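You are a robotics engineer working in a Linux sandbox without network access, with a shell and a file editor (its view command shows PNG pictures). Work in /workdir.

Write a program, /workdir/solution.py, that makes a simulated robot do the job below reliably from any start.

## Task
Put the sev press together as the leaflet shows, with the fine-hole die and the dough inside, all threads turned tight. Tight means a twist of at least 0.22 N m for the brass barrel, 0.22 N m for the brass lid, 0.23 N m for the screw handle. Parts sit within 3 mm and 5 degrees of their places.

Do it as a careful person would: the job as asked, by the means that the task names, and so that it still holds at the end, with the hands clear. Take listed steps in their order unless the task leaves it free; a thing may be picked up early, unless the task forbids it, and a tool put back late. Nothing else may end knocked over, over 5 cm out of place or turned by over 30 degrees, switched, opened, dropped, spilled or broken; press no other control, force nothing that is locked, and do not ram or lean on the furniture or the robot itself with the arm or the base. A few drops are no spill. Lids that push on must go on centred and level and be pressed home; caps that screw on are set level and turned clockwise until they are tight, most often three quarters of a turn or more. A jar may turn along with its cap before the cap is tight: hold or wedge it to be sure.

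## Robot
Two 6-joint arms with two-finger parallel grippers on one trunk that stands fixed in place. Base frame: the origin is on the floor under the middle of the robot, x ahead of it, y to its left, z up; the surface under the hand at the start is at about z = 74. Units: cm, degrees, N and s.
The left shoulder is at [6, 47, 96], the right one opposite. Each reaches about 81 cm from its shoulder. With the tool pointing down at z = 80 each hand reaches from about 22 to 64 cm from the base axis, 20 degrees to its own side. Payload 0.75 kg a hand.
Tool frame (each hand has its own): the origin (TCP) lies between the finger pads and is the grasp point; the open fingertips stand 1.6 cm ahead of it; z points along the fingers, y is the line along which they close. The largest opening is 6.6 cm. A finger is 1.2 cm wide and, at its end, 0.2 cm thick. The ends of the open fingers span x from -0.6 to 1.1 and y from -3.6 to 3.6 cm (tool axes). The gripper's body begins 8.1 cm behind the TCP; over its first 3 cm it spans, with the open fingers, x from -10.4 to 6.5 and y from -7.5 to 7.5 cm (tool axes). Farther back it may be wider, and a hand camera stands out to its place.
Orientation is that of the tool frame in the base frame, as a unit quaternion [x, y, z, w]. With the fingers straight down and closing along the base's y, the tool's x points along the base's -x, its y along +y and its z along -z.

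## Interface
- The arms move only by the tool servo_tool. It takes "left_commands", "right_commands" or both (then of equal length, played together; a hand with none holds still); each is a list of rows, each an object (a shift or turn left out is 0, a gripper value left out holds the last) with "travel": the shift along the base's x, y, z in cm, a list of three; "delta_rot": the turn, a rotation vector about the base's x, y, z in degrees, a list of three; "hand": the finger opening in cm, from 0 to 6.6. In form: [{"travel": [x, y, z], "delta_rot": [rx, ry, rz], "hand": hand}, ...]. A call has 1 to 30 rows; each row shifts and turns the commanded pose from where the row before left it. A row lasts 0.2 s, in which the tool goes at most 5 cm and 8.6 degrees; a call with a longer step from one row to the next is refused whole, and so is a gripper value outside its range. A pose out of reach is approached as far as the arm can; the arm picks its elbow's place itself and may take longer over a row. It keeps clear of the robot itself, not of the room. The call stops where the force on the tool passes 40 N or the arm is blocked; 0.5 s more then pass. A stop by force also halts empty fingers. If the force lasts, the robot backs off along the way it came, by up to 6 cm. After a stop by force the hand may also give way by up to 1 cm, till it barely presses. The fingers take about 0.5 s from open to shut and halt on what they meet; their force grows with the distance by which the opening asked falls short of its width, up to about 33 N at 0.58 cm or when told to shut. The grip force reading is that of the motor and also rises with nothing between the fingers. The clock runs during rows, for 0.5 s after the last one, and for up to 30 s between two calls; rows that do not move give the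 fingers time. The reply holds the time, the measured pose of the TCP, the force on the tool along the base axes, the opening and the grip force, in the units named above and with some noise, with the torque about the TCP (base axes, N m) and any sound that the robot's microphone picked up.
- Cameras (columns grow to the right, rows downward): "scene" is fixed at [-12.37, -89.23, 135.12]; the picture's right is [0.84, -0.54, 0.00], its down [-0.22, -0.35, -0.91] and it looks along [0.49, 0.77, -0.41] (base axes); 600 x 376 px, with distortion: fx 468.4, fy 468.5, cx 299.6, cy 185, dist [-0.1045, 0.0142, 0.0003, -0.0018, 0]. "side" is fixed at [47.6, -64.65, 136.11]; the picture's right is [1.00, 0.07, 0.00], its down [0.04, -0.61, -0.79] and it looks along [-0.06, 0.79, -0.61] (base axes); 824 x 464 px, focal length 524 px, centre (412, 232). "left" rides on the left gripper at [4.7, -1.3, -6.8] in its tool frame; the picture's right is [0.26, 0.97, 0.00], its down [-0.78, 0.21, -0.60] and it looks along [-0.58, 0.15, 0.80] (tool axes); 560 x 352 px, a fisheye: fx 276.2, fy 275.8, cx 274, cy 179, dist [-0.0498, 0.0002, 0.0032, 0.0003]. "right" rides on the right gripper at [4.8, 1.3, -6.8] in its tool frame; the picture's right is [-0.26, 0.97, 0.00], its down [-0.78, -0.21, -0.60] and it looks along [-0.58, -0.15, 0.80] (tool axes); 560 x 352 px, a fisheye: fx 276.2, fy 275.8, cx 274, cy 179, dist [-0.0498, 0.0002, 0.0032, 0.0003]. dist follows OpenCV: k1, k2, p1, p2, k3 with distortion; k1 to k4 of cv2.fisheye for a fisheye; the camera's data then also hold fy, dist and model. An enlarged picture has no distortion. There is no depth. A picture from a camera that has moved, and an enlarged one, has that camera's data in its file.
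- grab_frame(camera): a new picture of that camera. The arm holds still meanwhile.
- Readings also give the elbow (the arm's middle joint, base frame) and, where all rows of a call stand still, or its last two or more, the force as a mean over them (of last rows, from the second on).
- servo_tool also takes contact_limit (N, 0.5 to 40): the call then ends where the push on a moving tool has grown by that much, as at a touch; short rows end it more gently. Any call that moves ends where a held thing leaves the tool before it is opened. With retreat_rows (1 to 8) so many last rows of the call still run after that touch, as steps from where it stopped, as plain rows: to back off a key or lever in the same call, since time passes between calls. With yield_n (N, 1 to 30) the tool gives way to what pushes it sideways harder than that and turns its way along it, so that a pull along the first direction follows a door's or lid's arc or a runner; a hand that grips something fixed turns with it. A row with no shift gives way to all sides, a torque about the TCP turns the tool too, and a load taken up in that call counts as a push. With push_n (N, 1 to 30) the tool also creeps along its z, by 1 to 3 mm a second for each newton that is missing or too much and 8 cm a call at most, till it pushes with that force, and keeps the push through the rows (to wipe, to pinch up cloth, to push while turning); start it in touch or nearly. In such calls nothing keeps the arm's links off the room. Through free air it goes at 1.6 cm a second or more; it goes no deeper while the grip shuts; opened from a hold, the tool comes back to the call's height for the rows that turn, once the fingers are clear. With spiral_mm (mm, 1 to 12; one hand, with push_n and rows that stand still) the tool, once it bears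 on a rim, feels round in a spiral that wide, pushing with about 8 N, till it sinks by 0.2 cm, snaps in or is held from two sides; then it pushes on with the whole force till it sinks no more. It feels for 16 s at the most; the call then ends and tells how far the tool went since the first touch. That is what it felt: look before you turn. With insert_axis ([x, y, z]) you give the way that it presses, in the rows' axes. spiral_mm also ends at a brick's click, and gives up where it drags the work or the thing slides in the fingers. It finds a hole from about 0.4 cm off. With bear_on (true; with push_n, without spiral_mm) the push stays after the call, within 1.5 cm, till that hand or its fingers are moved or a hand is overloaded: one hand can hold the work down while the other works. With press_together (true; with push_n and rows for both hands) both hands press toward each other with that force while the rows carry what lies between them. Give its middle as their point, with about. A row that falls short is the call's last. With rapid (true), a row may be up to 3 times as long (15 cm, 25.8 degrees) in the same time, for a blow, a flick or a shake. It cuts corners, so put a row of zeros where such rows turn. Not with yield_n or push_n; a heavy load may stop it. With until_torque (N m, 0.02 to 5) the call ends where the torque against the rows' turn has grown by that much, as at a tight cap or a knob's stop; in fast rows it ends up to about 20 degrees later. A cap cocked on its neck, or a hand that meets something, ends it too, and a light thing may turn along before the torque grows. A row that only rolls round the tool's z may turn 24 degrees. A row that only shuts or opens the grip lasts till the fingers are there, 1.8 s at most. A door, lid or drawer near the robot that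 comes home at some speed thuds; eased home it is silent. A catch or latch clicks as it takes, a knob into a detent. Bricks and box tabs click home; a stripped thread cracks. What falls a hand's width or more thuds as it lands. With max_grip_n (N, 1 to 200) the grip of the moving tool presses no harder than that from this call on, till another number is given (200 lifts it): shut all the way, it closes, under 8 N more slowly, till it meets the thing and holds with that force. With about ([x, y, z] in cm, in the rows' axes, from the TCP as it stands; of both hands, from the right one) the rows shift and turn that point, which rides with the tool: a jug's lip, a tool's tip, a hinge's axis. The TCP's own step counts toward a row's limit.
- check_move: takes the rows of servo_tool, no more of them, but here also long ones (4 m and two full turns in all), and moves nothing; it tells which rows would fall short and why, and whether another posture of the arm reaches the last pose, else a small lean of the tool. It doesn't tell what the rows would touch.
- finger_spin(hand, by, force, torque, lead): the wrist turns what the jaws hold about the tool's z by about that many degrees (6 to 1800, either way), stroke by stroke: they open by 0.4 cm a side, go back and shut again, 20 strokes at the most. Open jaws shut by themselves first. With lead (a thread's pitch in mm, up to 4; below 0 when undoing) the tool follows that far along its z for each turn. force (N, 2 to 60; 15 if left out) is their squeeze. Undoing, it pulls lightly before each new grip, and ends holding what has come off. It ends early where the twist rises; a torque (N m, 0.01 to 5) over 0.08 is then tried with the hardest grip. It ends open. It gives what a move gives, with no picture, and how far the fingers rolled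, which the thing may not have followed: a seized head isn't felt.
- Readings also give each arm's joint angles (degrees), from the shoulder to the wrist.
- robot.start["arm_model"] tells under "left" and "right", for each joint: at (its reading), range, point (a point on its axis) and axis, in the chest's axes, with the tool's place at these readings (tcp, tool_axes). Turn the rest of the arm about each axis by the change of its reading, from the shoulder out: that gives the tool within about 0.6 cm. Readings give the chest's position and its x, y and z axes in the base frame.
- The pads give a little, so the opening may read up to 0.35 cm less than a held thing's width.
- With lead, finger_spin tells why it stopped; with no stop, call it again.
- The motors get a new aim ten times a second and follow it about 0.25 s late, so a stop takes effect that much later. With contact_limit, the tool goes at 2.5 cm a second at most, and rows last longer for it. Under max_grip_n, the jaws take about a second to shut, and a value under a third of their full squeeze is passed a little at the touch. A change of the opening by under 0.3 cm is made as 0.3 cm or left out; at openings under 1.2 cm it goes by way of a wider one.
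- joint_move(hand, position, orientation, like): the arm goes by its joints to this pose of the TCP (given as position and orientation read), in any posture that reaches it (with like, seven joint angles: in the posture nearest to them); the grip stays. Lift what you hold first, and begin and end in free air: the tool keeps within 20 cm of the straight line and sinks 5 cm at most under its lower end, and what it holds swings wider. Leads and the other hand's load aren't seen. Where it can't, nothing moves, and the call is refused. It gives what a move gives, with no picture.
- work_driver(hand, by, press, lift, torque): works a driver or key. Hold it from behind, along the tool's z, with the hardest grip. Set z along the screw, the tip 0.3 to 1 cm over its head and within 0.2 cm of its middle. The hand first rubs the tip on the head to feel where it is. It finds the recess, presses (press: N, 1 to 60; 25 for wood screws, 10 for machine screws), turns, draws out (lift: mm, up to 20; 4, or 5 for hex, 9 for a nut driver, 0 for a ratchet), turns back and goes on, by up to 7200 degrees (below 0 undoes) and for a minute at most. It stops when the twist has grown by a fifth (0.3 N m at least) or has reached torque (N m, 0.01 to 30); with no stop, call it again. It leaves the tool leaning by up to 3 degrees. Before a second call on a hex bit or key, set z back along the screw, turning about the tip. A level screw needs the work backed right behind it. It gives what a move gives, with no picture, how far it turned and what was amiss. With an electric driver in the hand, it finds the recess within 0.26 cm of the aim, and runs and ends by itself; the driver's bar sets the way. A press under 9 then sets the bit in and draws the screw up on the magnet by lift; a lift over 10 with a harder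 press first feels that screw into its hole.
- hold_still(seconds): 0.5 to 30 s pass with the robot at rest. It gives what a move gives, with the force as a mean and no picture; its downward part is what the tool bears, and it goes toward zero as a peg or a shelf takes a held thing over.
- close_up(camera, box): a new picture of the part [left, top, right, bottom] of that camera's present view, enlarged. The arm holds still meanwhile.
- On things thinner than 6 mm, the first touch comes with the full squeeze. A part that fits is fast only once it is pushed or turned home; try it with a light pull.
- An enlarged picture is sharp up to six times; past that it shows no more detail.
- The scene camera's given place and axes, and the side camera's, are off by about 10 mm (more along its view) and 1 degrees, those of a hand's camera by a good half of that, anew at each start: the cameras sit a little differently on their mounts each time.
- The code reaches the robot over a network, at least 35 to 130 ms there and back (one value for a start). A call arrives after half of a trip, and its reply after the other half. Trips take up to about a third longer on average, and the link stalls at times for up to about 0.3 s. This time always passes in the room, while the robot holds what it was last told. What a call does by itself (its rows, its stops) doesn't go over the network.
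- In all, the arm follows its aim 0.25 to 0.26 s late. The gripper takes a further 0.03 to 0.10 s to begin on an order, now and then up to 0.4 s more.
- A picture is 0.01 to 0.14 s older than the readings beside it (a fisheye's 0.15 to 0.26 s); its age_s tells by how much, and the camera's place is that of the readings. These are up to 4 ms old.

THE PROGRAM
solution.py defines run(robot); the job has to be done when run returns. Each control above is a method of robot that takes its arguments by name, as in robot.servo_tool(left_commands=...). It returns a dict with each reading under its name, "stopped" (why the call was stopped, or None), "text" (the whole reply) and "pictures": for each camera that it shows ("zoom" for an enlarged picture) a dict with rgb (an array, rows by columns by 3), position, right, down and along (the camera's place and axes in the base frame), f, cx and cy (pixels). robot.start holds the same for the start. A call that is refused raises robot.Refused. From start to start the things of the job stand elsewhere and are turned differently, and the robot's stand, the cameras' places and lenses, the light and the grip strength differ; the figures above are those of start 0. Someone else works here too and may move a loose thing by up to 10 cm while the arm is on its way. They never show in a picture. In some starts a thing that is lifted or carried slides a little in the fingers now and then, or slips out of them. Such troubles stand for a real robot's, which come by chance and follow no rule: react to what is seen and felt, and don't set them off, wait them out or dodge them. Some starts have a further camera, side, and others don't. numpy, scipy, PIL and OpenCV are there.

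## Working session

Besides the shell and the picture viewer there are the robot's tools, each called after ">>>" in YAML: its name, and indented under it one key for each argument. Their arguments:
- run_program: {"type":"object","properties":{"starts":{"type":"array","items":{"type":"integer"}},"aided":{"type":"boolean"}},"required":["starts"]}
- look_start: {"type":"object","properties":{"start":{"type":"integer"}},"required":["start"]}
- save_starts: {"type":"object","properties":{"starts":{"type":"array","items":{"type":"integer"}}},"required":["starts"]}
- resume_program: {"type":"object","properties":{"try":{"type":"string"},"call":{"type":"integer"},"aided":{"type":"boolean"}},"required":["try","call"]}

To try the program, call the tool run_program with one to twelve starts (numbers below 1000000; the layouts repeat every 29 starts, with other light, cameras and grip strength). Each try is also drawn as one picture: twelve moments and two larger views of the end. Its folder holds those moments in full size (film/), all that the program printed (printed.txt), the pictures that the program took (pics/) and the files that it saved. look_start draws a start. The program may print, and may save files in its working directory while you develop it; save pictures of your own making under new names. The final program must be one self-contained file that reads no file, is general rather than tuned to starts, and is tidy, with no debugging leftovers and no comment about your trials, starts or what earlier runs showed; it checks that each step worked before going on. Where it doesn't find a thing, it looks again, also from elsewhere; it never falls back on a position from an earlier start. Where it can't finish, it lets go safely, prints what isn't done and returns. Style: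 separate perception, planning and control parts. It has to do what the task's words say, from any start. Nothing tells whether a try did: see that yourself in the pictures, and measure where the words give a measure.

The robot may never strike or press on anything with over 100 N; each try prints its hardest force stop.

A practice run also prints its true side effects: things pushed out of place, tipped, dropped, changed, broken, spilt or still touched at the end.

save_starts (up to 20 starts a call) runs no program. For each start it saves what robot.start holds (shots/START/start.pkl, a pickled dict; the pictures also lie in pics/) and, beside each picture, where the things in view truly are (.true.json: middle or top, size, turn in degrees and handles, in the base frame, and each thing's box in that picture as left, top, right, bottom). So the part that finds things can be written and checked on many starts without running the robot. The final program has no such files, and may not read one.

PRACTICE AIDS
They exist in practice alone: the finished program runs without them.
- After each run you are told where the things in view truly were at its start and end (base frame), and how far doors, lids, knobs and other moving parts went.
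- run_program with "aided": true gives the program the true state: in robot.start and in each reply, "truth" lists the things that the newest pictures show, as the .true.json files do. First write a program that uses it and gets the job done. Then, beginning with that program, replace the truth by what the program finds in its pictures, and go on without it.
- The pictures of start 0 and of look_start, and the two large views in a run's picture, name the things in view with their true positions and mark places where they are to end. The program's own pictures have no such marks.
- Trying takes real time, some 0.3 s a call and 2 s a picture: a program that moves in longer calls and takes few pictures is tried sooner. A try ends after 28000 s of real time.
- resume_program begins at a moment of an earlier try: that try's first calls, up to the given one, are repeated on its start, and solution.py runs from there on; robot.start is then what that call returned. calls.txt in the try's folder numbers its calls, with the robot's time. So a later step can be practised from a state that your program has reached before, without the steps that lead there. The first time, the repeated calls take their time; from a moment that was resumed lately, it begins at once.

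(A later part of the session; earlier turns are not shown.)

View /tmp/m.jpg

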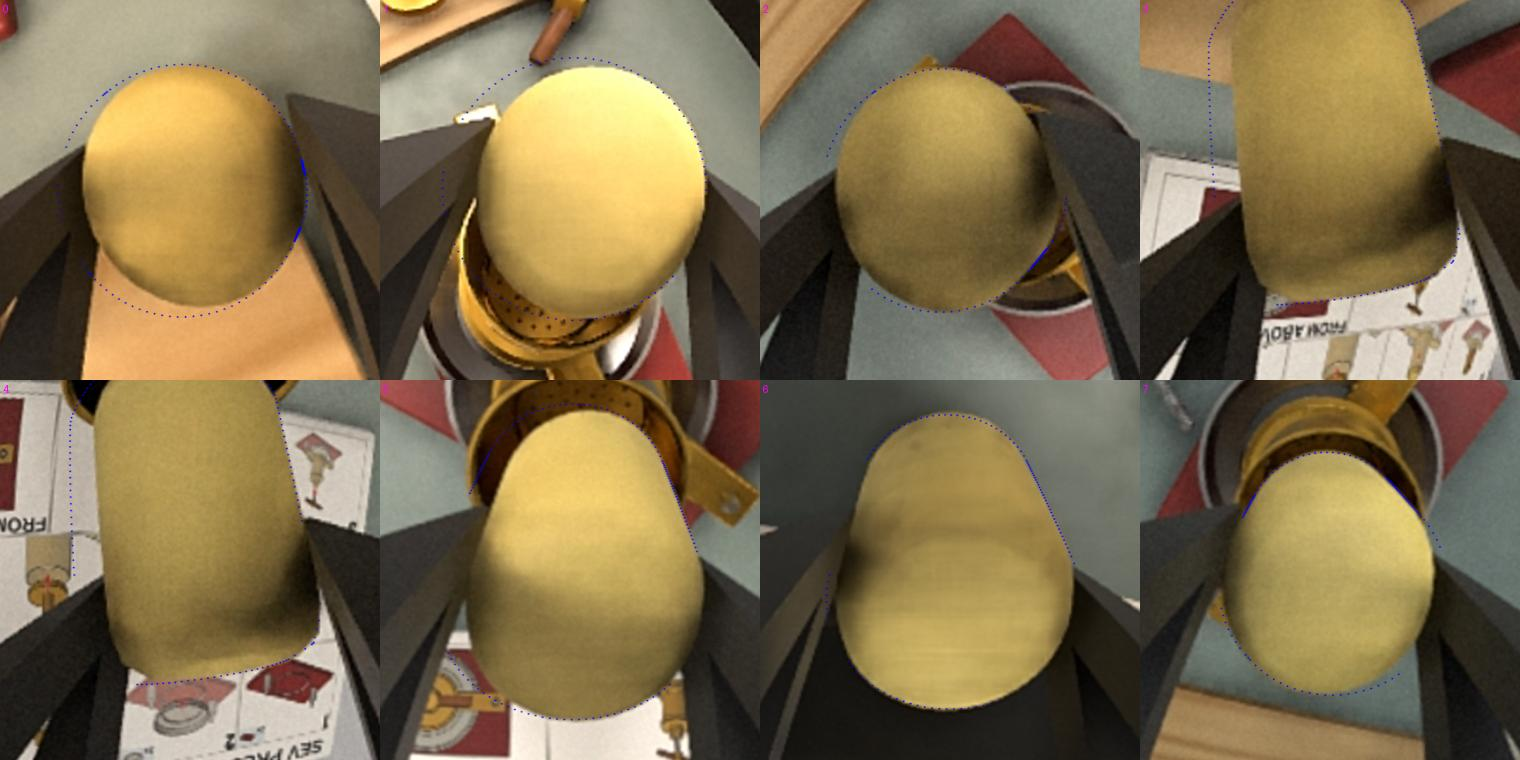

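```bash
cd /workdir && wc -l src/*.py && cat src/h_task.py
```

```text
   235 src/a_geometry.py
    79 src/b_kinematics.py
    83 src/c_models.py
   271 src/d_vision.py
   410 src/e_scene.py
   313 src/f_plan.py
   172 src/g_control.py
   539 src/h_task.py
  2102 total
from g_control import *  # DEV

# ======================================================================================
# The job: survey the table, then bring each part to the press in the leaflet's order.
# ======================================================================================

# Where each hand looks at first: the offset from the stand (ahead, to its own side), the distance,
# the lean of the view (outward, sideways) and the roll of the wrist.
SURVEY = ((0, 0, 30, 25, 0, 0), (0, 0, 28, 20, 20, 100), (-12, 12, 28, 5, 0, 140), (0, 25, 30, 0, 0, 60),
          (-8, 40, 28, 0, 0, 0), (14, 38, 30, 25, 0, -40), (12, 18, 28, 25, 0, -90), (0, 25, 28, -20, 0, -150),
          (0, 0, 28, 20, -20, -100), (0, 0, 38, 45, 0, -20))
# Offsets from the stand of the places at which a lost thing is looked for.
SWEEP = ((0, 0), (-14, -12), (-14, 12), (-10, -32), (10, -20), (10, -42), (-10, 32), (10, 20), (10, 42), (-6, -54), (-6, 54))
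SOMEWHERE = Shape(Lathe([(0, 0), (13, 0), (13, 7), (0, 7)], []))
SIDES = {'left': 1, 'right': -1}
FIRST_TOUCH = 0.15   # N m at which a thread that is turned quickly begins to bind
TIGHT = 3            # how often in a row a tight thread binds


class GiveUp(Exception):
    """The job can't go on."""


class Mishap(Exception):
    """A step went wrong; it can be tried again after another look."""


class Grasp:
    """A part in a hand. place is its pose in the tool's frame."""

    def __init__(self, arm, name, hold):
        self.arm, self.name, self.hold, self.part = arm, name, hold, PARTS[name]
        self.place, self.width = inverse(hold.tool), arm.opening

    @property
    def pose(self):
        return self.arm.tool @ self.place

    @property
    def foot(self):
        return self.place[:3, 3]

    @property
    def holding(self):
        return self.arm.opening > self.width - min(0.5, 0.5 * self.width) and not self.arm.emptied

    def tool_for(self, place):
        return place @ inverse(self.place)

    def easiest(self, places, terrain, lift=2.5):
        """The index of that one of the places to which the part is best brought as it is held, or None."""
        cost = strain(self.arm.chain, self.tool_for(places), self.hold, terrain, 3.0, lift)
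        return int(cost.argmin()) if np.isfinite(cost).any() else None

    def outline(self):
        """Points on the hand and the part, and the room that each should have."""
        points, needs = hand_points(self.hold.width)
        skin = carry(self.place, KINDS[self.name].shape.skin)
        return np.vstack([points, skin]), np.r_[needs, np.full(len(skin), 0.2)]

    def confirm(self):
        if not self.holding:
            raise Mishap(f'the {self.name} left the fingers')


class Job:
    def __init__(self, robot):
        self.arms = {side: Arm(robot, side) for side in SIDES}
        self.chains = {side: arm.chain for side, arm in self.arms.items()}
        self.scene = Scene()
        self.active = None    # the arm that is out over the table
        self.grasp = None
        self.last_seen = {}
        self.done = []
        self.note = lambda *a, **k: None  # DEV

    def terrain(self):
        """All that is known to be in the way, and the ground round where a lost part was last seen."""
        known = [*self.scene.things, *self.scene.seated, self.grasp and self.grasp.name]
        lost = [(SOMEWHERE, upright((*point[:2], TABLE))) for name, point in self.last_seen.items() if name not in known]
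        return Terrain(self.scene.shapes() + lost)

    def nearest(self, point):
        return sorted(self.arms.values(), key=lambda arm: norm(arm.chain.shoulder - point))

    # ---------------------------------------------------------------------------- moving about

    def travel(self, arm, q, terrain):
        """Take an arm to a posture, over all that is in the way. The other arm makes room first."""
        if self.active not in (None, arm):
            self.park(self.active, terrain)
        self.active = arm
        outline = self.grasp.outline() if self.grasp else hand_points(OPEN)
        if not np.isfinite(q).all():
            raise Mishap(f'the {arm.side} arm does not reach there')
        path = route(arm.chain, arm.q, q, terrain, *outline)
        if path is None and (arm.rise(3) if self.grasp else arm.glide(arm.tool @ pose(-4 * Z), 0.3)):
            self.note('backed off')  # DEV
            path = route(arm.chain, arm.q, q, terrain, *outline)
        if path is None:
            self.note('no way', dump=(arm.chain, arm.q, q, terrain.height, outline))  # DEV
            raise Mishap(f'the {arm.side} arm found no way')
        if not arm.follow(path, 0.7 if self.grasp else 1.0):
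            raise Mishap(f'the {arm.side} arm was stopped on its way')

    def park(self, arm, terrain):
        self.active = arm
        self.travel(arm, arm.chain.solve(pose((30, 47 * SIDES[arm.side], 104), DOWN)), terrain)
        self.active = None

    def view_of(self, arm, target, distance, terrain, lean=15, aside=0, roll=None):
        """Look at a point from about this direction; gives the view, or None if the arm can't."""
        q, eyes = viewpoints(arm.calibration, target, distance, terrain, *hand_points(OPEN))
        if not len(q):
            return None
        out = unit((target - arm.chain.shoulder) * [1, 1, 0])
        ray = turn(lean * np.cross(out, Z) + aside * SIDES[arm.side] * out) @ -Z
        off = np.degrees(np.arccos(np.clip(unit(target - eyes[:, :3, 3]) @ ray, -1, 1)))
        cost = off / 15 + np.abs(q[:, 5] - (arm.q[5] if roll is None else roll)) / 30
        if arm.opening < OPEN - 0.3:
            arm.grip(OPEN)
        try:
            self.travel(arm, q[cost.argmin()], terrain)
        except Mishap:
            return None
        return arm.look()

    # ---------------------------------------------------------------------------- looking

    def spot_stand(self):
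        """The rough place of the stand, from high over the near part of the table."""
        bare = Terrain([])
        self.park(self.arms['right'], bare)
        for side, place in (('left', (33, 12, 104)), ('left', (36, 25, 104)), ('right', (33, -12, 104)), ('right', (36, -25, 104))):
            arm = self.arms[side]
            self.travel(arm, arm.chain.solve(pose(place, DOWN)), bare)
            ground = square((47, 0), (25, 40))
            found = Evidence([arm.look()], ground, np.full(ground.shape[:2], TABLE), (0.9,)).candidates(KINDS['stand'], 1)
            if found and found[0][0] > 0.3:
                return found[0][1][:3, 3] + 1.2 * Z
        raise GiveUp('the stand was not found')

    def survey(self):
        """Learn the arms' errors and find all things."""
        for _ in range(3):
            stand = self.spot_stand()
            terrain = Terrain([(Shape(Block((-25, -60, 0), (20, 60, 8))), upright((*stand[:2], TABLE))),
                               (Shape(Block((0, -30, 0), (3, 30, 33))), pose((stand[0] + 14, stand[1], TABLE), turn(33 * Y)))])
            views = [self.view_of(self.arms[side], stand + (ahead, out * sign, 0), distance, terrain, *how)
                     for side, sign in SIDES.items() for ahead, out, distance, *how in SURVEY]
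            views = [view for view in views if view]
            self.note('survey views', views=views)  # DEV
            if self.scene.calibrate(views, stand):
                self.scene.find([*PARTS, 'star die'], views, self.scene.place('stand')[:3, 3], (26, 58))
                return
        raise GiveUp('the stand was not seen well enough')

    def look_round(self, point):
        """Views of the table round a point, from three sides."""
        terrain, target = self.terrain(), np.r_[point[:2], TABLE + 2]
        for arm in self.nearest(target):
            views = [self.view_of(arm, target, 28, terrain, *how) for how in ((5, 0), (25, 28), (25, -28))]
            if sum(view is not None for view in views) > 1:
                return [view for view in views if view]
        return []

    def search(self, name):
        """Look for a thing round the place where it was last seen, then all over the table."""
        stand = self.scene.place('stand')[:2, 3]
        points = [self.last_seen[name][:2]] if name in self.last_seen else []
        if points and norm(points[0] - stand) < 7:
            self.scene.seated[name] = seats(PARTS[name])[0]
            if self.accept(name) or name in self.scene.things:
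                return
        near = points[0] if points else stand + (0, 25 if name in ('dish', 'yoke', 'die') else -25)
        for point in points + sorted((stand + offset for offset in SWEEP), key=lambda point: norm(point - near)):
            views = self.look_round(point)
            found = views and self.scene.find([name], views, point, 20)
            self.note('search', what=name, point=point, found=found, views=views)  # DEV
            if found:
                return
        raise GiveUp(f'the {name} was not found')

    def lose(self, name, point):
        """Forget where a thing is, but for a point to begin the search at."""
        self.scene.things.pop(name, None)
        self.scene.seated.pop(name, None)
        self.last_seen[name] = point

    def sight_grasp(self, view):
        grasp = self.grasp
        place = self.scene.sight_held(grasp.name, view, grasp.place, grasp.hold.pinch)
        if place is not None:
            grasp.place = place
        self.note('held', grasp=grasp, view=view, score=self.scene.scores['held'])  # DEV
        return place is not None

    # ---------------------------------------------------------------------------- taking and leaving

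    def close_on(self, name, hold):
        arm = self.active
        arm.grip(0, PARTS[name].force)
        self.note('gripped', opening=arm.opening, width=hold.width)  # DEV
        if not max(hold.width - 0.9, 0.5 * hold.width) < arm.opening < hold.width + 0.4:
            raise Mishap(f'the {name} is not in the fingers')
        return Grasp(arm, name, hold)

    def take(self, name, move):
        """Grip a loose part and lift it."""
        arm, hold, scene = self.arms[move.side], move.hold, self.scene
        tool = inverse(scene.place(name)) @ move.tool
        try:
            self.travel(arm, arm.chain.solve(move.tool @ pose(-5 * Z)), self.terrain())
            self.reach_for(name, hold, tool)
            self.grasp = self.close_on(name, hold)
        finally:
            self.lose(name, scene.place(name)[:3, 3])
        arm.rise(3)
        self.grasp.confirm()
        self.sight_grasp(arm.look())

    def reach_for(self, name, hold, tool):
        """Bring the open fingers round a loose part, looking at it on the way. tool is their pose in its frame."""
        arm, scene = self.active, self.scene
        arm.grip(hold.opening)
        for gap, least in ((2.0, WELL_SEEN), (0.0, 0.3)):
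            view = arm.look()
            score = scene.check(name, view)
            self.note('check', name=name, view=view, score=score)  # DEV
            if score < least:
                raise Mishap(f'the {name} is not where it was')
            goal = scene.place(name) @ tool @ pose(-gap * Z)
            if not arm.glide(goal, 0.3):
                raise Mishap(f'the {name} could not be reached')
            arm.settle(goal, hold.pinch, 0.15 if gap else 0.1)
        self.note('at grip', miss=carry(inverse(goal), carry(arm.tool, hold.pinch)) - hold.pinch)  # DEV

    def release(self, opening, back=5.0):
        arm, self.grasp = self.active, None
        arm.relax()
        arm.grip(opening)
        if not arm.glide(arm.tool @ pose(-back * Z), 0.3) and not arm.stopped:
            arm.rise(0.6 * back)

    def put_down(self, spots):
        """Leave the held part on the table, at one of these spots."""
        grasp, terrain = self.grasp, self.terrain()
        arm, places = grasp.arm, (spots[:, None] @ grasp.part.spins).reshape(-1, 4, 4)
        index = grasp.easiest(pose(0.3 * Z) @ places, terrain)
        if index is None:
            raise Mishap(f'the {grasp.name} can not be put down there')
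        place = places[index]
        self.travel(arm, arm.chain.solve(grasp.tool_for(shifted(place, 2.5 * Z))), terrain)
        self.sight_grasp(arm.look())
        arm.glide(grasp.tool_for(shifted(place, 0.8 * Z)), 0.2)
        arm.settle(grasp.tool_for(shifted(place, 0.8 * Z)), grasp.foot, 0.3)
        grasp.confirm()
        arm.bear([grasp.tool_for(shifted(place, height * Z)) for height in (0.5, 0.2, 0, -0.2)], (-Z, grasp.foot))
        self.note('put down', grasp=grasp, height=grasp.pose[2, 3] - place[2, 3])  # DEV
        self.scene.things[grasp.name] = Estimate(shifted(place, (grasp.pose - place)[:3, 3] * [1, 1, 0]))
        self.release(grasp.hold.opening)

    # ---------------------------------------------------------------------------- into the press

    def hover(self, seat, height):
        """Hold the part at this height over its seat, and look at both."""
        grasp, scene = self.grasp, self.scene
        goal = grasp.tool_for(shifted(scene.place('stand') @ seat, height * Z))
        if not grasp.arm.glide(goal, 0.2):
            raise Mishap(f'the {grasp.name} could not be brought over its place')
        grasp.arm.settle(goal, grasp.foot, 0.15)
        grasp.confirm()
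        view = grasp.arm.look()
        self.sight_grasp(view)
        seen = scene.sight_press(view, [(KINDS[grasp.name].shape, Estimate(grasp.pose))])
        self.note('press', grasp=grasp, view=view, score=scene.scores['stand'])  # DEV
        return seen

    def lower(self, seat):
        """Lower the part into its place, feeling round for the way in where it catches; one that has to fall
        the rest of the way is centred once more. Tells whether it went in."""
        grasp = self.grasp
        arm, part, place = grasp.arm, grasp.part, self.scene.place('stand') @ seat

        def height():
            return grasp.pose[2, 3] - place[2, 3]

        def over(level, offset=(0, 0, 0), yaw=0):
            return grasp.tool_for(shifted(place, offset + level * Z) @ upright((0, 0, 0), yaw))

        arm.settle(over(part.entry + 0.5), grasp.foot, 0.06)
        self.note('lined up', grasp=grasp)  # DEV
        levels = np.arange(height() - 0.3, part.release - 0.45, -0.25)
        if part.pinned:
            swing = np.minimum(np.linspace(0, 2, 27), np.linspace(6, 0, 27)).clip(0, 1)
            spiral = [over(part.entry - 0.1 - 0.025 * i, 0.22 * s * heading(30 * i), 1.5 * s * math.sin(0.85 * i)) for i, s in enumerate(swing)]
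            arm.bear([over(part.entry + 0.25), over(part.entry + 0.05), *spiral], ((0, 0, 0), grasp.foot), rest=0)
            levels = levels[levels < part.entry - 0.8]
        arm.bear([over(level) for level in levels], ((0, 0, 0), grasp.foot))
        self.note('lowered', grasp=grasp, height=height())  # DEV
        for radius in (0.25, 0.45) if part.firm else (0.12,):
            if height() < part.release + 0.15 or not grasp.holding:
                break
            level = max(height() - 0.5, part.release - 0.3)
            ring = [radius * min(1, a / 120, (720 - a) / 120) * heading(a) for a in range(40, 721, 40)]
            arm.bear([over(level, offset) for offset in ring], (-1.5 * Z * part.firm, grasp.foot))
            if height() > part.release + 0.15:
                arm.bear([over(part.release - 0.3)], (-1.0 * Z, grasp.foot))
            self.note('wiggled', grasp=grasp, height=height())  # DEV
        if part.release > 2 and height() < part.release + 0.35:
            arm.settle(over(part.release - 0.1), grasp.foot, 0.06)
        grasp.confirm()
        return height() < part.release + min(0.35, 0.55 * (part.entry - part.release))

    def insert(self):
        """Bring the held part to its place in the press and leave it there."""
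        grasp, scene, terrain = self.grasp, self.scene, self.terrain()
        arm, part, options = grasp.arm, grasp.part, seats(grasp.part)
        low = part.release + 0.5
        index = grasp.easiest(shifted(scene.place('stand'), low * Z) @ options, terrain, part.over - low)
        if index is None:
            raise Mishap(f'the {grasp.name} can not be put in as it is held')
        seat = options[index]
        self.travel(arm, arm.chain.solve(grasp.tool_for(shifted(scene.place('stand') @ seat, part.over * Z))), terrain)
        if not any([self.hover(seat, part.over), self.hover(seat, part.entry + 0.9)]):
            raise Mishap('the press is not where it was')
        for _ in range(4):
            self.hover(seat, part.entry + 0.55)
            if self.lower(seat):
                scene.seated[grasp.name] = seat
                self.release(grasp.hold.opening)
                return
            arm.relax()
            self.hover(seat, part.entry + 0.9)
        raise Mishap(f'the {grasp.name} would not go in')

    def inspect(self, name, play):
        """Look at a part that was left in the press. Tells whether it is in its place, and where else it showed."""
        scene, kind, views, astray = self.scene, KINDS[name], [], None
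        target = carry(scene.place(name), kind.shape.corners[:, 2].max() * Z)
        for arm in sorted(self.nearest(target), key=lambda arm: arm is not self.active):
            for lean, aside in ((0, 0), (15, 15), (15, -15)) if name == 'dough' else ((45, 0), (35, 35), (35, -35)):
                view = self.view_of(arm, target, 20, self.terrain(), lean, aside)
                if view is None or not scene.anchor(name, view):
                    continue
                views.append(view)
                seat = scene.seated[name]
                place = (seat if scene.dough_inside(view) else None) if name == 'dough' else scene.sight_seated(name, views, play)
                self.note('inspect', name=name, view=view, score=scene.scores[name], off=None if place is None else place[:3, 3] - seat[:3, 3], lean=None if place is None else angle(place[:3, 2], Z))  # DEV
                if place is not None:
                    off = carry(place, kind.middle) - carry(seat, kind.middle)
                    if norm(off[:2]) < 0.25 and abs(off[2]) < 0.25 and angle(place[:3, 2], Z) < 4:
                        return True, None
                astray = place
            if views:
                break
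        return False, astray

    def accept(self, name):
        """Tells whether a part that was left in the press is in its place. If not, it counts as loose again."""
        good, astray = self.inspect(name, [0.35, 0.35, 0.4, 4, 4, 2])
        if not good:
            self.lose(name, self.scene.place(name)[:3, 3])
        if astray is not None:
            self.scene.things[name] = Estimate(self.scene.place('stand') @ astray)
        return good

    # ---------------------------------------------------------------------------- threads

    def grip_screwed(self, name, move):
        arm, scene = self.arms[move.side], self.scene
        self.travel(arm, arm.chain.solve(move.tool @ pose(-BACK_OFF * Z)), self.terrain())
        if abs(arm.opening - move.hold.opening) > 0.3:
            arm.grip(move.hold.opening)
        tool = inverse(scene.place(name)) @ move.tool
        view = arm.look()
        seen = scene.sight_handle(view, 0.6) is not None if name == 'handle' else scene.sight_press(view)
        self.note('screwed', name=name, view=view, score=scene.scores['bar' if name == 'handle' else 'stand'])  # DEV
        if not seen:
            raise Mishap('the press is not where it was')
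        goal = scene.place(name) @ tool
        if not arm.glide(goal, 0.3):
            raise Mishap(f'the {name} could not be reached')
        arm.settle(goal, move.hold.pinch, 0.15)
        return self.close_on(name, move.hold)

    def stroke(self, grasp, arc, stops):
        """Turn a screwed part clockwise with one grip, by the arc at most: quickly till it binds, then slowly against
        the full torque. stops counts how often in a row it has bound. Gives how far the hand went, and the new count."""
        arm, thread = grasp.arm, grasp.part.thread
        start, axis, gone = arm.tool, self.scene.place(grasp.name)[:3, 3], 0.0
        centring = (axis - carry(start, grasp.hold.pinch)) * [1, 1, 0]
        for _ in range(12):
            if gone > arc - 5 or stops >= TIGHT or not grasp.holding:
                break
            step, torque = (2.0, thread.torque) if stops else (7 / (1 - grasp.hold.tilt / 40), FIRST_TOUCH)
            end = min(arc, gone + 27 * step)
            tools = [shifted(turned(shifted(start, centring * np.clip(a / 45, 0, 1)), -a * Z, axis), -a / 360 * thread.pitch * Z)
                     for a in np.linspace(gone, end, int((end - gone) / step) + 2)[1:]]
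            arm.relax()
            whole = arm.bear(tools, (-2 * Z, grasp.foot), rest=0, until_torque=torque)
            middle = (gone + end) / 2
            went = wrap(-turn_vector(arm.tool @ inverse(start))[2] - middle) + middle - gone
            self.note('twist', arc=end - gone, went=went, stop=arm.bound, M=arm.torque, F=arm.force, z=carry(arm.tool, grasp.hold.pinch)[2] - TABLE)  # DEV
            gone, stops = gone + went, stops + 1 if arm.bound else stops * (went < 30)
            if not whole and not arm.bound:
                break
        return gone, stops

    def screw(self, name):
        """Turn a part down its thread, stroke by stroke. Tells whether it has come to withstand the full torque."""
        scene, part, thread = self.scene, PARTS[name], PARTS[name].thread
        turns, stops, jams, slipping = (part.seat - scene.seated[name][2, 3]) / thread.pitch, 0, 0, False
        for _ in range(60):
            planned = plan_stroke(self.chains, scene, name, self.active and self.active.side, slipping)
            if planned is None:
                raise Mishap(f'the {name} can not be reached for turning')
            move, arc = planned
            self.note('stroke', side=move.side, tilt=move.hold.tilt, arc=arc, lead=move.lead, turns=turns)  # DEV
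            gone, stops = self.stroke(self.grip_screwed(name, move), arc, stops)
            self.release(move.hold.opening, BACK_OFF)
            scene.seated[name] = upright(part.height(turns + gone / 360) * Z, bearing(scene.seated[name][:3, 0]) - gone)
            if name == 'handle':
                slip = scene.sight_handle(self.active.look(), 0.6) or 0
                self.note('slip', slip=slip, score=scene.scores['bar'])  # DEV
                gone, slipping = gone - slip, slip > 8 or stops > 0
            turns += gone / 360
            if stops >= TIGHT:
                if turns > 0.6 * thread.turns or jams > 1:
                    break
                stops, jams = 0, jams + 1
            if turns > thread.turns + thread.spare:
                break
        self.note('tight', turns=turns, stops=stops)  # DEV
        return stops >= TIGHT

    def tighten(self, name):
        """Screw a part home. The threads lie in a row, so the torque that the handle withstands goes through all."""
        scene, part = self.scene, PARTS[name]
        tight = self.screw(name)
        scene.seated[name][2, 3] = part.height(part.thread.turns)
        down, astray = self.inspect(name, [0.06, 0.06, 0.45, 0.5, 0.5, 2])
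        if not down:
            if astray is not None:
                scene.seated[name][2, 3] = np.clip(astray[2, 3], scene.seated[name][2, 3], part.seat)
            raise Mishap(f'the {name} is not seen to be down')
        if not tight and name == 'handle':
            raise Mishap('the handle has not come tight')

    # ---------------------------------------------------------------------------- the whole job

    def set_aside(self):
        """Leave the held part on the table: as it rests best, or else just as it is held."""
        grasp, arm, terrain = self.grasp, self.grasp.arm, self.terrain()
        arm.relax()
        arm.rise(3)
        self.sight_grasp(arm.look())
        as_held = pose((0, 0, 0), grasp.pose[:3, :3])
        as_held[2, 3] = -carry(as_held, KINDS[grasp.name].shape.skin)[:, 2].min()
        for rests in (None, None, [(as_held, 360)], [(as_held, 360)]):
            try:
                if grasp.holding:
                    return self.put_down(free_spots(self.scene, grasp.name, terrain, rests))
            except Mishap as mishap:
                print(f'Also, {mishap}.')
        if grasp.holding:
            arm.glide(shifted(arm.tool, (TABLE - grasp.pose[2, 3]) * Z), 0.2, contact_limit=8)

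    def recover(self, name):
        """After a mishap: free the hand, and find the press again."""
        scene, arm = self.scene, self.active
        if self.grasp and self.grasp.holding:
            self.set_aside()
        if self.grasp:
            self.lose(name, arm.tool[:3, 3])
        if arm:
            self.release(min(OPEN, arm.opening + 2.2 * arm.shut), 4.0)
        for _ in range(2):
            views = self.look_round(scene.place('stand')[:3, 3])
            if views and scene.find_press(views):
                return
        raise GiveUp('the press was not found again')

    def bring(self, name, shunned):
        """Bring a loose part into the press, or to a spot on its way there."""
        move = plan_move(self.chains, self.scene, name, shunned)
        if move is None:
            self.lose(name, self.scene.place(name)[:3, 3])
            raise Mishap(f'there is no way to take the {name}')
        self.note('move', side=move.side, tilt=move.hold.tilt, hop=move.spot is not None, cost=move.cost)  # DEV
        shunned.append((move.side, move.hold))
        self.take(name, move)
        if move.spot is not None:
            return self.put_down(move.spot[None])
        self.insert()
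        if not self.accept(name):
            raise Mishap(f'the {name} is not in its place')

    def install(self, name):
        scene, shunned = self.scene, []
        for _ in range(14):
            try:
                if name in scene.things:
                    self.bring(name, shunned)
                elif name not in scene.seated:
                    self.search(name)
                if name in scene.seated:
                    if PARTS[name].thread:
                        self.tighten(name)
                    return self.done.append(name)
            except Mishap as mishap:
                print(f'Trying again: {mishap}.')
                self.recover(name)
        raise GiveUp(f'the {name} could not be fitted')

    def stand_clear(self):
        for arm in [self.active] * bool(self.active):
            try:
                self.park(arm, self.terrain())
            except Mishap:
                arm.glide(arm.tool @ pose(-6 * Z), 0.3)

    def run(self):
        try:
            self.survey()
            for name in PARTS:
                if name not in self.scene.things:
                    self.search(name)
            for name in PARTS:
                self.install(name)
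        except (GiveUp, Mishap) as reason:
            print(f'Giving up: {reason}.')
        self.stand_clear()
        left = [name for name in PARTS if name not in self.done]
        print('Not done: ' + ', '.join(left) + '.' if left else 'The press is put together.')


def run(robot):
    Job(robot).run()
```

```bash
cd /workdir && cat src/e_scene.py
```

```text
from d_vision import *  # DEV

# ======================================================================================
# Perception, part 2: finding the things, and keeping track of where they are.
# ======================================================================================

CELL = 0.5
FLAT = ('stand', 'die board', 'barrel board')
VIEW_SPREAD = [0.06] * 3 + [0.12] * 3
WELL_SEEN = 0.4    # the agreement from which a loose thing counts as seen


def square(centre, half):
    """A grid of points on the table."""
    steps = [np.arange(-round(h / CELL), round(h / CELL) + 1) * CELL for h in np.broadcast_to(half, 2)]
    return np.stack(np.meshgrid(*steps, indexing='ij'), -1) + np.asarray(centre)[:2]


class Evidence:
    """How many of the views show each stuff at the points of some levels over the ground."""

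    def __init__(self, views, ground, floor, levels):
        self.ground, self.floor, self.levels = ground, floor, levels
        points = np.stack([np.dstack([ground, floor + level]) for level in levels]).astype(np.float32)
        votes = np.zeros((len(STUFFS) + 1,) + points.shape[:-1], np.float32)
        for view in views:
            rays = points - view.eye.pose[:3, 3]
            distance = np.linalg.norm(rays, axis=-1)
            weight = (30 / np.maximum(distance, 25)) ** 2 * (rays[..., 2] < -0.4 * distance)
            stuff = sample(view.stuffs, view.project(points), cv2.INTER_NEAREST)[..., 0]
            for index in range(1, len(votes)):
                votes[index] += weight * (stuff == index)
        self.seen = votes.sum(0)
        self.share = dict(zip(STUFFS, votes[1:] / (self.seen + 0.1)))

    def match(self, kind, rest):
        """How well the thing, resting so, explains the stuffs if it stands at each point of the ground."""
        reach = np.linalg.norm(carry(rest, kind.shape.corners)[:, :2], axis=1).max()
        ground = square((0, 0), reach + 1)
        tops = np.nan_to_num(kind.shape.heights(rest, ground), nan=-9)
        bottom = np.fmin.reduce(kind.shape.heights(rest, ground, -1))
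        stuff = np.array([solid.stuff for solid in kind.shape.solids])[tops.argmax(0)]
        bodies = [ndimage.binary_fill_holes((tops.max(0) > level - 0.35) & (bottom < level + 0.35)) for level in self.levels]
        rings = [ndimage.binary_dilation(body, iterations=3) & ~body for body in bodies]
        stuff = stuff[tuple(ndimage.distance_transform_edt(tops.max(0) < -8, return_distances=False, return_indices=True))]
        score = np.zeros(self.floor.shape, np.float32)
        for level, (body, ring) in enumerate(zip(bodies, rings)):
            for name in set(stuff[body]):
                kernel = (stuff == name) * (body / np.sum(bodies) - 0.8 * ring / np.sum(rings))
                score += cv2.filter2D(self.share[name][level], -1, kernel.astype(np.float32), borderType=cv2.BORDER_CONSTANT)
        return score

    def candidates(self, kind, count, yaws=None):
        """The likeliest resting poses of a thing, with their scores."""
        found = []
        for rest, period in kind.rests:
            turns = yaws if yaws is not None else np.arange(0, max(period, 1), 12)
            scores = np.array([self.match(kind, upright((0, 0, 0), yaw) @ rest) for yaw in turns])
            best = scores.max(0)
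            peaks = np.argwhere((best == ndimage.maximum_filter(best, 9)) & (best > 0.15))
            for i, j in sorted(peaks, key=lambda peak: -best[tuple(peak)])[:count]:
                place = upright((*self.ground[i, j], self.floor[i, j]), turns[scores[:, i, j].argmax()])
                found.append((float(best[i, j]), place, rest, period))
        return sorted(found, key=lambda one: -one[0])[:count]


def table_hue(views, centre):
    """The hue of the table round a point, where it is the least red of the common stuffs."""
    ground = square(centre, (16, 40))[::2, ::2].reshape(-1, 2)
    pixels = [np.clip(view.project(np.c_[ground, np.full(len(ground), TABLE)]), -9, 9999) for view in views]
    hues = np.vstack([sample(view.hue, uv[sample(view.lit, uv)[:, 0] > 0]) for view, uv in zip(views, pixels)])
    hue = np.median(hues[hues[:, 0] <= np.percentile(hues[:, 0], 25)], 0)
    return np.median(hues[np.linalg.norm(hues - hue, axis=1) < 0.06], 0)


def best_views(views, point, count):
    """The views that show the point most closely."""
    near = point + np.array([(0, 0, 0), (2, 0, 0), (-2, 0, 0), (0, 2, 0), (0, -2, 0)])
    worth = [view.shows(view.project(near)).mean() / norm(view.eye.pose[:3, 3] - point) for view in views]
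    return [views[i] for i in np.argsort(worth)[::-1][:count] if worth[i] > 1 / 90]


def right_stuff(views, shape, place, in_front):
    """The share of the thing's top that shows in its own stuff."""
    corners = carry(place, shape.corners)
    ground = square(corners.mean(0), np.ptp(corners, axis=0)[:2] / 2).reshape(-1, 2)
    tops = np.nan_to_num(shape.heights(place, ground), nan=0)
    on = tops.max(0) > 0
    points = np.c_[ground, tops.max(0)][on]
    wanted = np.array([STUFFS.index(solid.stuff) + 1 for solid in shape.solids])[tops.argmax(0)[on]]
    right = seen = 0
    for view in views:
        stuff = sample(view.stuffs, view.project(points), cv2.INTER_NEAREST)[:, 0]
        for other, estimate in in_front:
            back = inverse(estimate.pose)
            stuff[other.hides(carry(back, view.eye.pose[:3, 3]), carry(back, points), 1.0)] = 0
        right, seen = right + (stuff == wanted).sum(), seen + (stuff > 0).sum()
    return right / max(seen, 0.2 * len(points))


def perforation(views, place):
    """How speckled the outer part of a die's floor is against its middle: high for fine holes, low for a star."""
    steps = np.arange(-2.0, 2.01, 0.04)
    grid = np.stack(np.meshgrid(steps, steps), -1)
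    radius = np.linalg.norm(grid, axis=-1)
    floor = carry(place, np.dstack([grid, np.full(radius.shape, 0.2)]))
    outer = inner = 1e-9
    for view in views:
        eye, uv = carry(inverse(place), view.eye.pose[:3, 3]), view.project(floor)
        clear = view.shows(uv) & (np.linalg.norm(grid + (eye[:2] - grid) * 1.2 / (eye[2] - 0.2), axis=-1) < 2.1)
        light = np.log(sample(view.rgb, uv).astype(np.float32) + 10)
        blobs = [cv2.GaussianBlur(light, (0, 0), fine) - cv2.GaussianBlur(light, (0, 0), 2.5 * fine) for fine in (2, 6)]
        ring, middle = clear & (radius > 1.1) & (radius < 1.75), clear & (radius < 0.9)
        if ring.sum() > 800 and middle.sum() > 1000:
            outer += np.median(np.linalg.norm(blobs[0], axis=-1)[ring])
            inner += np.linalg.norm(blobs[1], axis=-1)[middle].mean()
    return outer / inner


class Scene:
    """Where the things are. Parts that sit in the press are kept as poses in the stand's frame."""

    def __init__(self):
        self.things = {}
        self.seated = {}
        self.scores = {}  # DEV

    def place(self, name):
        return self.things['stand'].pose @ self.seated[name] if name in self.seated else self.things[name].pose

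    def shapes(self, but=()):
        """The shape and pose of all that is known."""
        return [(KINDS[name].shape, self.place(name)) for name in (*self.things, *self.seated) if name not in but]

    def press(self, but=()):
        """The stand and what sits in it, as one shape."""
        parts = [Moved(solid, place) for name, place in self.seated.items() if name not in but for solid in KINDS[name].shape.solids]
        return Shape(*STAND.solids, *parts)

    def near(self, point, but=(), reach=16.0):
        """The things that may hide what is at this point."""
        return [(shape, Estimate(place)) for shape, place in self.shapes((*but, 'leaflet'))
                if norm((place[:3, 3] - point)[:2]) < reach + np.abs(shape.corners[:, :2]).max() - 6]

    def floor(self, ground):
        """The height of the table, or of the flat thing on it."""
        floor = np.full(ground.shape[:-1], TABLE)
        for name in FLAT:
            if name in self.things:
                floor[np.isfinite(KINDS[name].shape.heights(self.place(name), ground)[0])] = TABLE + 1
        return floor

    def on_table(self, points):
        """Whether these points lie safely on the table, which reaches at least some way past the boards."""
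        corners = np.vstack([carry(self.place(name), KINDS[name].shape.corners) for name in FLAT if name in self.things])
        return bool(((points > corners.min(0)[:2] - 5) & (points < corners.max(0)[:2] + 5)).all())

    def refine(self, name, place, views, spread, reach=8.0):
        """Fit a guess at a thing to the views. Gives its estimate and how well that agrees with them."""
        kind = KINDS[name]
        estimate = Estimate(place, spread, kind.middle)
        in_front = self.near(estimate.centre, [name])
        sights = [Sight(view, kind.shape, estimate, in_front) for view in views]
        if not sights:
            return estimate, 0.0
        fit(sights, reach)
        skin = carry(estimate.pose, kind.shape.skin)
        sunk = max(np.percentile(self.floor(skin[:, :2]) - skin[:, 2], 95) - 0.2, 0) * (name not in FLAT)
        return estimate, agreement(sights) * min(1.0, right_stuff(views, kind.shape, estimate.pose, in_front) / 0.6) - 0.15 * sunk

    def calibrate(self, views, around):
        """Learn the arms' errors from views of the stand, then find the boards and refine on all three."""
        seen = []
        for view in views:
            ground = square(around, 20)
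            found = Evidence([view], ground, np.full(ground.shape[:2], TABLE), (0.9,)).candidates(KINDS['stand'], 1)
            if found and found[0][0] > 0.35:
                place, eye = found[0][1], view.eye.pose
                view.eye = Estimate(eye, [1.5] * 3 + [3.5] * 3, carry(inverse(eye), place[:3, 3]))
                sight = Sight(view, STAND, Estimate(place))
                fit([sight], 16)
                if agreement([sight]) > 0.5:
                    seen.append((view, place))
        calibrations = {view.calibration for view in views}
        if any(sum(view.calibration is calibration for view, _ in seen) < 3 for calibration in calibrations):
            return False
        stand = self.things['stand'] = Estimate(seen[0][1], [5, 5, 0.02, 0.02, 0.02, 10])
        for view, place in seen:
            half_turn = upright((0, 0, 0), 180 * (place[:3, 0] @ stand.pose[:3, 0] < 0))
            view.eye = Estimate(stand.pose @ half_turn @ inverse(place) @ view.eye.pose, VIEW_SPREAD)
        fit([Sight(view, STAND, stand) for view, _ in seen], 3, calibrate=True)
        for view in views:
            view.eye = Estimate(view.calibration.camera(view.reading), VIEW_SPREAD)
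            del view.stuffs
        for calibration in calibrations:
            calibration.table_hue = table_hue([view for view in views if view.calibration is calibration], stand.centre)
        self.find_furniture(views)
        in_front = [(KINDS[name].shape, self.things[name]) for name in FLAT if name in self.things]
        fit([Sight(view, shape, estimate, in_front) for view in views for shape, estimate in in_front], 8, calibrate=True)
        for view in views:
            view.eye = Estimate(view.eye.pose)
        return True

    def find_furniture(self, views):
        stand = self.place('stand')[:3, 3]
        for name, offset, levels in (('die board', (0, 25, 0), (0.9,)), ('barrel board', (0, -25, 0), (0.9,)),
                                     ('leaflet', (20, 0, 0), (1, 3, 6, 9))):
            ground = square(stand + offset, (32, 36))
            evidence = Evidence(views, ground, np.full(ground.shape[:2], TABLE), levels)
            best = 0.3
            for _, place, rest, _ in evidence.candidates(KINDS[name], 3, np.arange(-110, -69, 4)):
                if norm((place[:3, 3] - stand - offset)[:2]) < 16:
                    estimate, score = self.refine(name, place @ rest, views, [3, 3, 0.02, 0.02, 0.02, 5], 16)
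                    if score > best:
                        best, self.things[name] = score, estimate

    def find(self, names, views, centre, half):
        """Search the views for these loose things. Those that are found are noted; gives their names."""
        for name in names:
            self.things.pop(name, None)
        ground = square(centre, half)
        evidence = Evidence(views, ground, self.floor(ground), (0.4, 1.2, 2.2, 3.4, 5.0))
        guesses = []
        for name in names:
            for support, place, rest, period in evidence.candidates(KINDS[name], 6):
                near = best_views(views, place[:3, 3] + 1.5 * Z, 6)
                for flip in (0, 180) if name == 'barrel' and period else (0,):
                    guess = place @ upright((0, 0, 0), flip) @ rest
                    estimate, score = self.refine(name, guess, near, [0.7, 0.7, 0.5, 8, 8, 8], 10)
                    if score > 0.15:
                        guesses.append((score + support / 2, name, estimate, near))
        dies = []
        for wide, (_, name, estimate, near) in itertools.product((1, 2.5), sorted(guesses, key=lambda guess: -guess[0])):
            if name in self.things or self._overlaps(name, estimate.pose, dies):
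                continue
            estimate, score = self.polish(name, estimate.pose, near, wide)
            if score < WELL_SEEN or self._overlaps(name, estimate.pose, dies):
                continue
            if KINDS[name] is KINDS['die']:
                dies.append(estimate.pose)
                name = 'die' if perforation(near, estimate.pose) > 0.24 else 'star die'
                if name in self.things or name in self.seated:
                    continue
            self.things[name] = self.settled(name, estimate, score, near)
            self.scores[name] = score  # DEV
        return [name for name in names if name in self.things]

    def _overlaps(self, name, place, others):
        middle = carry(place, KINDS[name].middle)
        known = [carry(self.place(n), KINDS[n].middle) for n in self.things if n not in (*FLAT, 'leaflet')]
        return any(norm((middle - point)[:2]) < 3.0 for point in known + [other[:3, 3] for other in others])

    def polish(self, name, place, views, wide):
        """Refine again and again from guesses round the best fit so far, since shiny brass has many false fits."""
        chance, spread = np.random.default_rng(0), np.array([1, 1, 0.7, 12, 12, 15])
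        best, top = self.refine(name, place, views, spread)
        for attempt in range(42):
            if attempt == 18 and top < 0.25:
                break
            nudge = chance.normal(size=6) * spread * np.array([(0.6 * wide,) * 2 + (0.6,) * 4, (0.3,) * 3 + (1,) * 3, (0.3,) * 6])[attempt % 3]
            guess = shifted(turned(best.pose, nudge[3:], best.centre), nudge[:3])
            if name == 'barrel' and attempt % 6 == 2:
                guess = turned(guess, 180 * guess[:3, 0], best.centre + nudge[:3])
            estimate, score = self.refine(name, guess, views, spread)
            if score > top:
                best, top = estimate, score
        return best, top

    def settled(self, name, estimate, score, views):
        """A thing that is about in one of its rests on level ground is quite so, and touches that ground,
        unless the views speak clearly against it."""
        kind, place = KINDS[name], estimate.pose
        ups = np.array([place[:3, :3] @ turn(spin * Z) @ rest[2, :3]
                        for rest, _ in kind.rests for spin in range(0, 360, 2 if kind.is_round else 180)])
        level = turned(place, swing(ups[ups[:, 2].argmax()], Z), carry(place, kind.middle))
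        skin = carry(level, kind.shape.skin)
        floor = self.floor(skin[skin[:, 2] < skin[:, 2].min() + 0.2, :2])
        drop = skin[:, 2].min() - round(floor.mean())
        moved = np.abs(skin[:, 2] - drop - carry(place, kind.shape.skin)[:, 2]).max()
        if moved > (0.4 if np.ptp(floor) else 1.0):
            return estimate
        lean = 0.1 if abs(level[2, 2]) > 0.99 else 1.5
        prior = Estimate(shifted(level, -drop * Z), [0.3, 0.3, 0.05, lean, lean, 3], kind.middle)
        resting, agrees = fit_near(views, kind.shape, prior, (4, 8) * 2, self.near(prior.centre, [name]), 0.5)
        return resting if moved < 0.3 or agrees > score - 0.08 else estimate

    def check(self, name, view):
        """Bring a loose thing's place up to date from a close view. Gives how well it is seen about there."""
        kind = KINDS[name]
        prior = Estimate(self.place(name), [0.5, 0.5, 0.3, 4, 4, 3], kind.middle)
        in_front = self.near(prior.centre, [name])
        estimate, score = fit_near([view], kind.shape, prior, (8, 16) * 12, in_front)
        if score < 0.5:
            wide, better = fit_near([view], kind.shape, Estimate(prior.pose, [1.2, 1.2, 0.4, 7, 7, 9], kind.middle), (16, 32) * 20, in_front)
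            if better > max(0.5, score + 0.08):
                estimate, score = wide, better
        if score > WELL_SEEN:
            self.things[name] = self.settled(name, estimate, score, [view])
        return score

    def sight_press(self, view, held=(), but=('handle',)):
        """Bring the stand's place up to date from a view. Tells whether the press is seen about where it should be.
        Held things, and the parts that are left out, only hide it."""
        place, press = self.place('stand'), self.press(but)
        guess = upright((*place[:2, 3], TABLE), bearing(place[:3, 0]))
        in_front = [*held, *((KINDS[name].shape, Estimate(self.place(name))) for name in but if name in self.seated)]
        stand, score = fit_near([view], press, Estimate(guess, [0.3, 0.3, 0.08, 0.15, 0.15, 1.5], 8 * Z), (6,), in_front)
        if score < 0.55:
            prior = Estimate(guess, [0.9, 0.9, 0.12, 0.2, 0.2, 2.5], 8 * Z)
            wide, better = fit_near([view], press, prior, (24, 12) * (5 if score > 0.42 else 25), in_front, enough=0.6)
            if better > score + 0.04:
                stand, score = wide, better
        self.scores['stand'] = score  # DEV
        if score > 0.33:
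            self.things['stand'] = stand
        return score > 0.33

    def sight_handle(self, view, play):
        """Bring up to date how the handle points in the lid, and, within the play, where they stand.
        Gives by how much it is turned from where it was thought to be, or None if it isn't seen."""
        place = self.place('handle')
        shape = Shape(*HANDLE.solids, Moved(LID.solids[0], inverse(place) @ self.place('lid')))
        (_, hub, bar), found = map(Shape, HANDLE.solids), []
        for wide, spin, tries in ((play, 18, 15), (2.2 * play, 15, 60), (play, 60, 40)):
            rough, _ = fit_near([view], shape, Estimate(place, [wide, wide, 0.2, 0.3, 0.3, spin], BAR_Z * Z), (12, 24, 32) * tries, enough=0.6)
            fine, whole = fit_near([view], shape, Estimate(rough.pose, [play / 2, play / 2, 0.15, 0.3, 0.3, 4], BAR_Z * Z), (8, 12) * 3)
            _, ends = fit_near([view], bar, Estimate(fine.pose, [0.05, 0.05, 0.1, 0.3, 0.3, 1], BAR_Z * Z), (4,), [(hub, fine)])
            found.append((min(whole, ends + 0.04), fine))
            if found[-1][0] > 0.48:
                break
        score, estimate = max(found, key=lambda one: one[0])
        self.scores['bar'] = score  # DEV
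        if score < WELL_SEEN:
            return None
        spin = wrap(bearing((inverse(place) @ estimate.pose)[:3, 0]), 180)
        self.seated['handle'] = self.seated['handle'] @ upright((0, 0, 0), spin)
        self.things['stand'] = Estimate(shifted(self.place('stand'), (estimate.centre - carry(place, BAR_Z * Z)) * [1, 1, 0]))
        return spin

    def find_press(self, views):
        """Find the stand again, whether or not it has been moved. Tells whether it was found."""
        before, press = self.place('stand'), self.press(['handle'])
        ground = square(before[:3, 3], 22)
        found = Evidence(views, ground, np.full(ground.shape[:2], TABLE), (0.9,)).candidates(KINDS['stand'], 3)
        best, top = None, 0.4
        for guess in [before] + [place for _, place, _, _ in found]:
            stand = Estimate(guess @ upright((0, 0, 0), 180 * (guess[:3, 0] @ before[:3, 0] < 0)), [1.5, 1.5, 0.08, 0.15, 0.15, 8])
            sights = [Sight(view, press, stand) for view in views]
            fit(sights, 16)
            if agreement(sights) > top:
                best, top = stand, agreement(sights)
        if best:
            self.things['stand'] = best
        return bool(best)

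    def anchor(self, name, view):
        """Set a view of a part in the press into the stand's frame, by the rest of the press. Tells whether that shows."""
        if not self.sight_press(view, but=(name,)):
            return False
        stand = self.things['stand']
        if name == 'handle':
            self.sight_handle(view, 0.2)
        self.things['stand'], view.eye = stand, Estimate(inverse(stand.pose) @ view.eye.pose)
        return True

    def sight_seated(self, name, views, play):
        """Where anchored views show a part that was left in the press: just at its seat, unless some pose within
        the play is seen much better. None if it isn't seen."""
        kind, seat, press = KINDS[name], self.seated[name], [(self.press([name]), Estimate(STANDING))]
        _, plain = fit_near(views, kind.shape, Estimate(seat, [0.05, 0.05, 0.07, 0.4, 0.4, 2], kind.middle), (4, 6) * 2, press)
        free, score = fit_near(views, kind.shape, Estimate(seat, play, kind.middle), (8, 16) * 8, press)
        if max(plain, score) < 0.45:
            wide, better = fit_near(views, kind.shape, Estimate(seat, np.multiply(play, (4, 4, 2, 3, 3, 7)), kind.middle), (16, 32) * 30, press)
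            if better > score + 0.08:
                free, score = wide, better
        self.scores[name] = (round(float(plain), 2), round(float(score), 2))  # DEV
        if plain > max(WELL_SEEN, 0.88 * score):
            return seat
        return free.pose if score > WELL_SEEN else None

    def dough_inside(self, view):
        """Whether the barrel's mouth shows dough at the height where its top should be, in an anchored view."""
        grid = square((0, 0), 1.5).reshape(-1, 2)
        top = carry(self.seated['dough'], np.c_[grid, np.full(len(grid), 5.6)])
        back = inverse(self.seated['barrel'])
        top = top[~BARREL.hides(carry(back, view.eye.pose[:3, 3]), carry(back, top))]
        stuff = sample(view.stuffs, view.project(top), cv2.INTER_NEAREST)
        self.scores['dough'] = (len(top), int((stuff == STUFFS.index('dough') + 1).sum()), int((stuff > 0).sum()))  # DEV
        return (stuff == STUFFS.index('dough') + 1).sum() > max(3, 0.4 * (stuff > 0).sum())

    def sight_held(self, name, view, in_hand, pinch):
        """Where a held part sits in the hand, or None if that can't be seen.
        Between the pads it can slide, swing about their line, and spin about its own axis."""
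        tool = view.tool

        def attempt(guess, reaches, scatter=1.0):
            spin = np.r_[0, 0, 0, guess[:3, 2]]
            spread = np.diag(np.square([0.25, 0.08, 0.25, 1.5, 5, 1.5])) + 6 ** 2 * np.outer(spin, spin)
            prior = Estimate(tool @ guess, spread, carry(inverse(guess), pinch), tool[:3, :3])
            held, score = fit_near([view], KINDS[name].shape, prior, reaches, scatter=scatter)
            return score, inverse(tool) @ held.pose

        found = [attempt(in_hand, (8, 16) * 12)]
        if found[0][0] < 0.42:
            swung = [attempt(turned(in_hand, swing * Y, pinch), (16,) * 3, 2.0) for swing in range(-100, 101, 5)]
            score, place = attempt(max(swung + found, key=lambda one: one[0])[1], (12,) * 12)
            found.append((score - 0.06, place))
        score, place = max(found, key=lambda one: one[0])
        self.scores['held'] = score  # DEV
        return place if score > 0.22 else None
```

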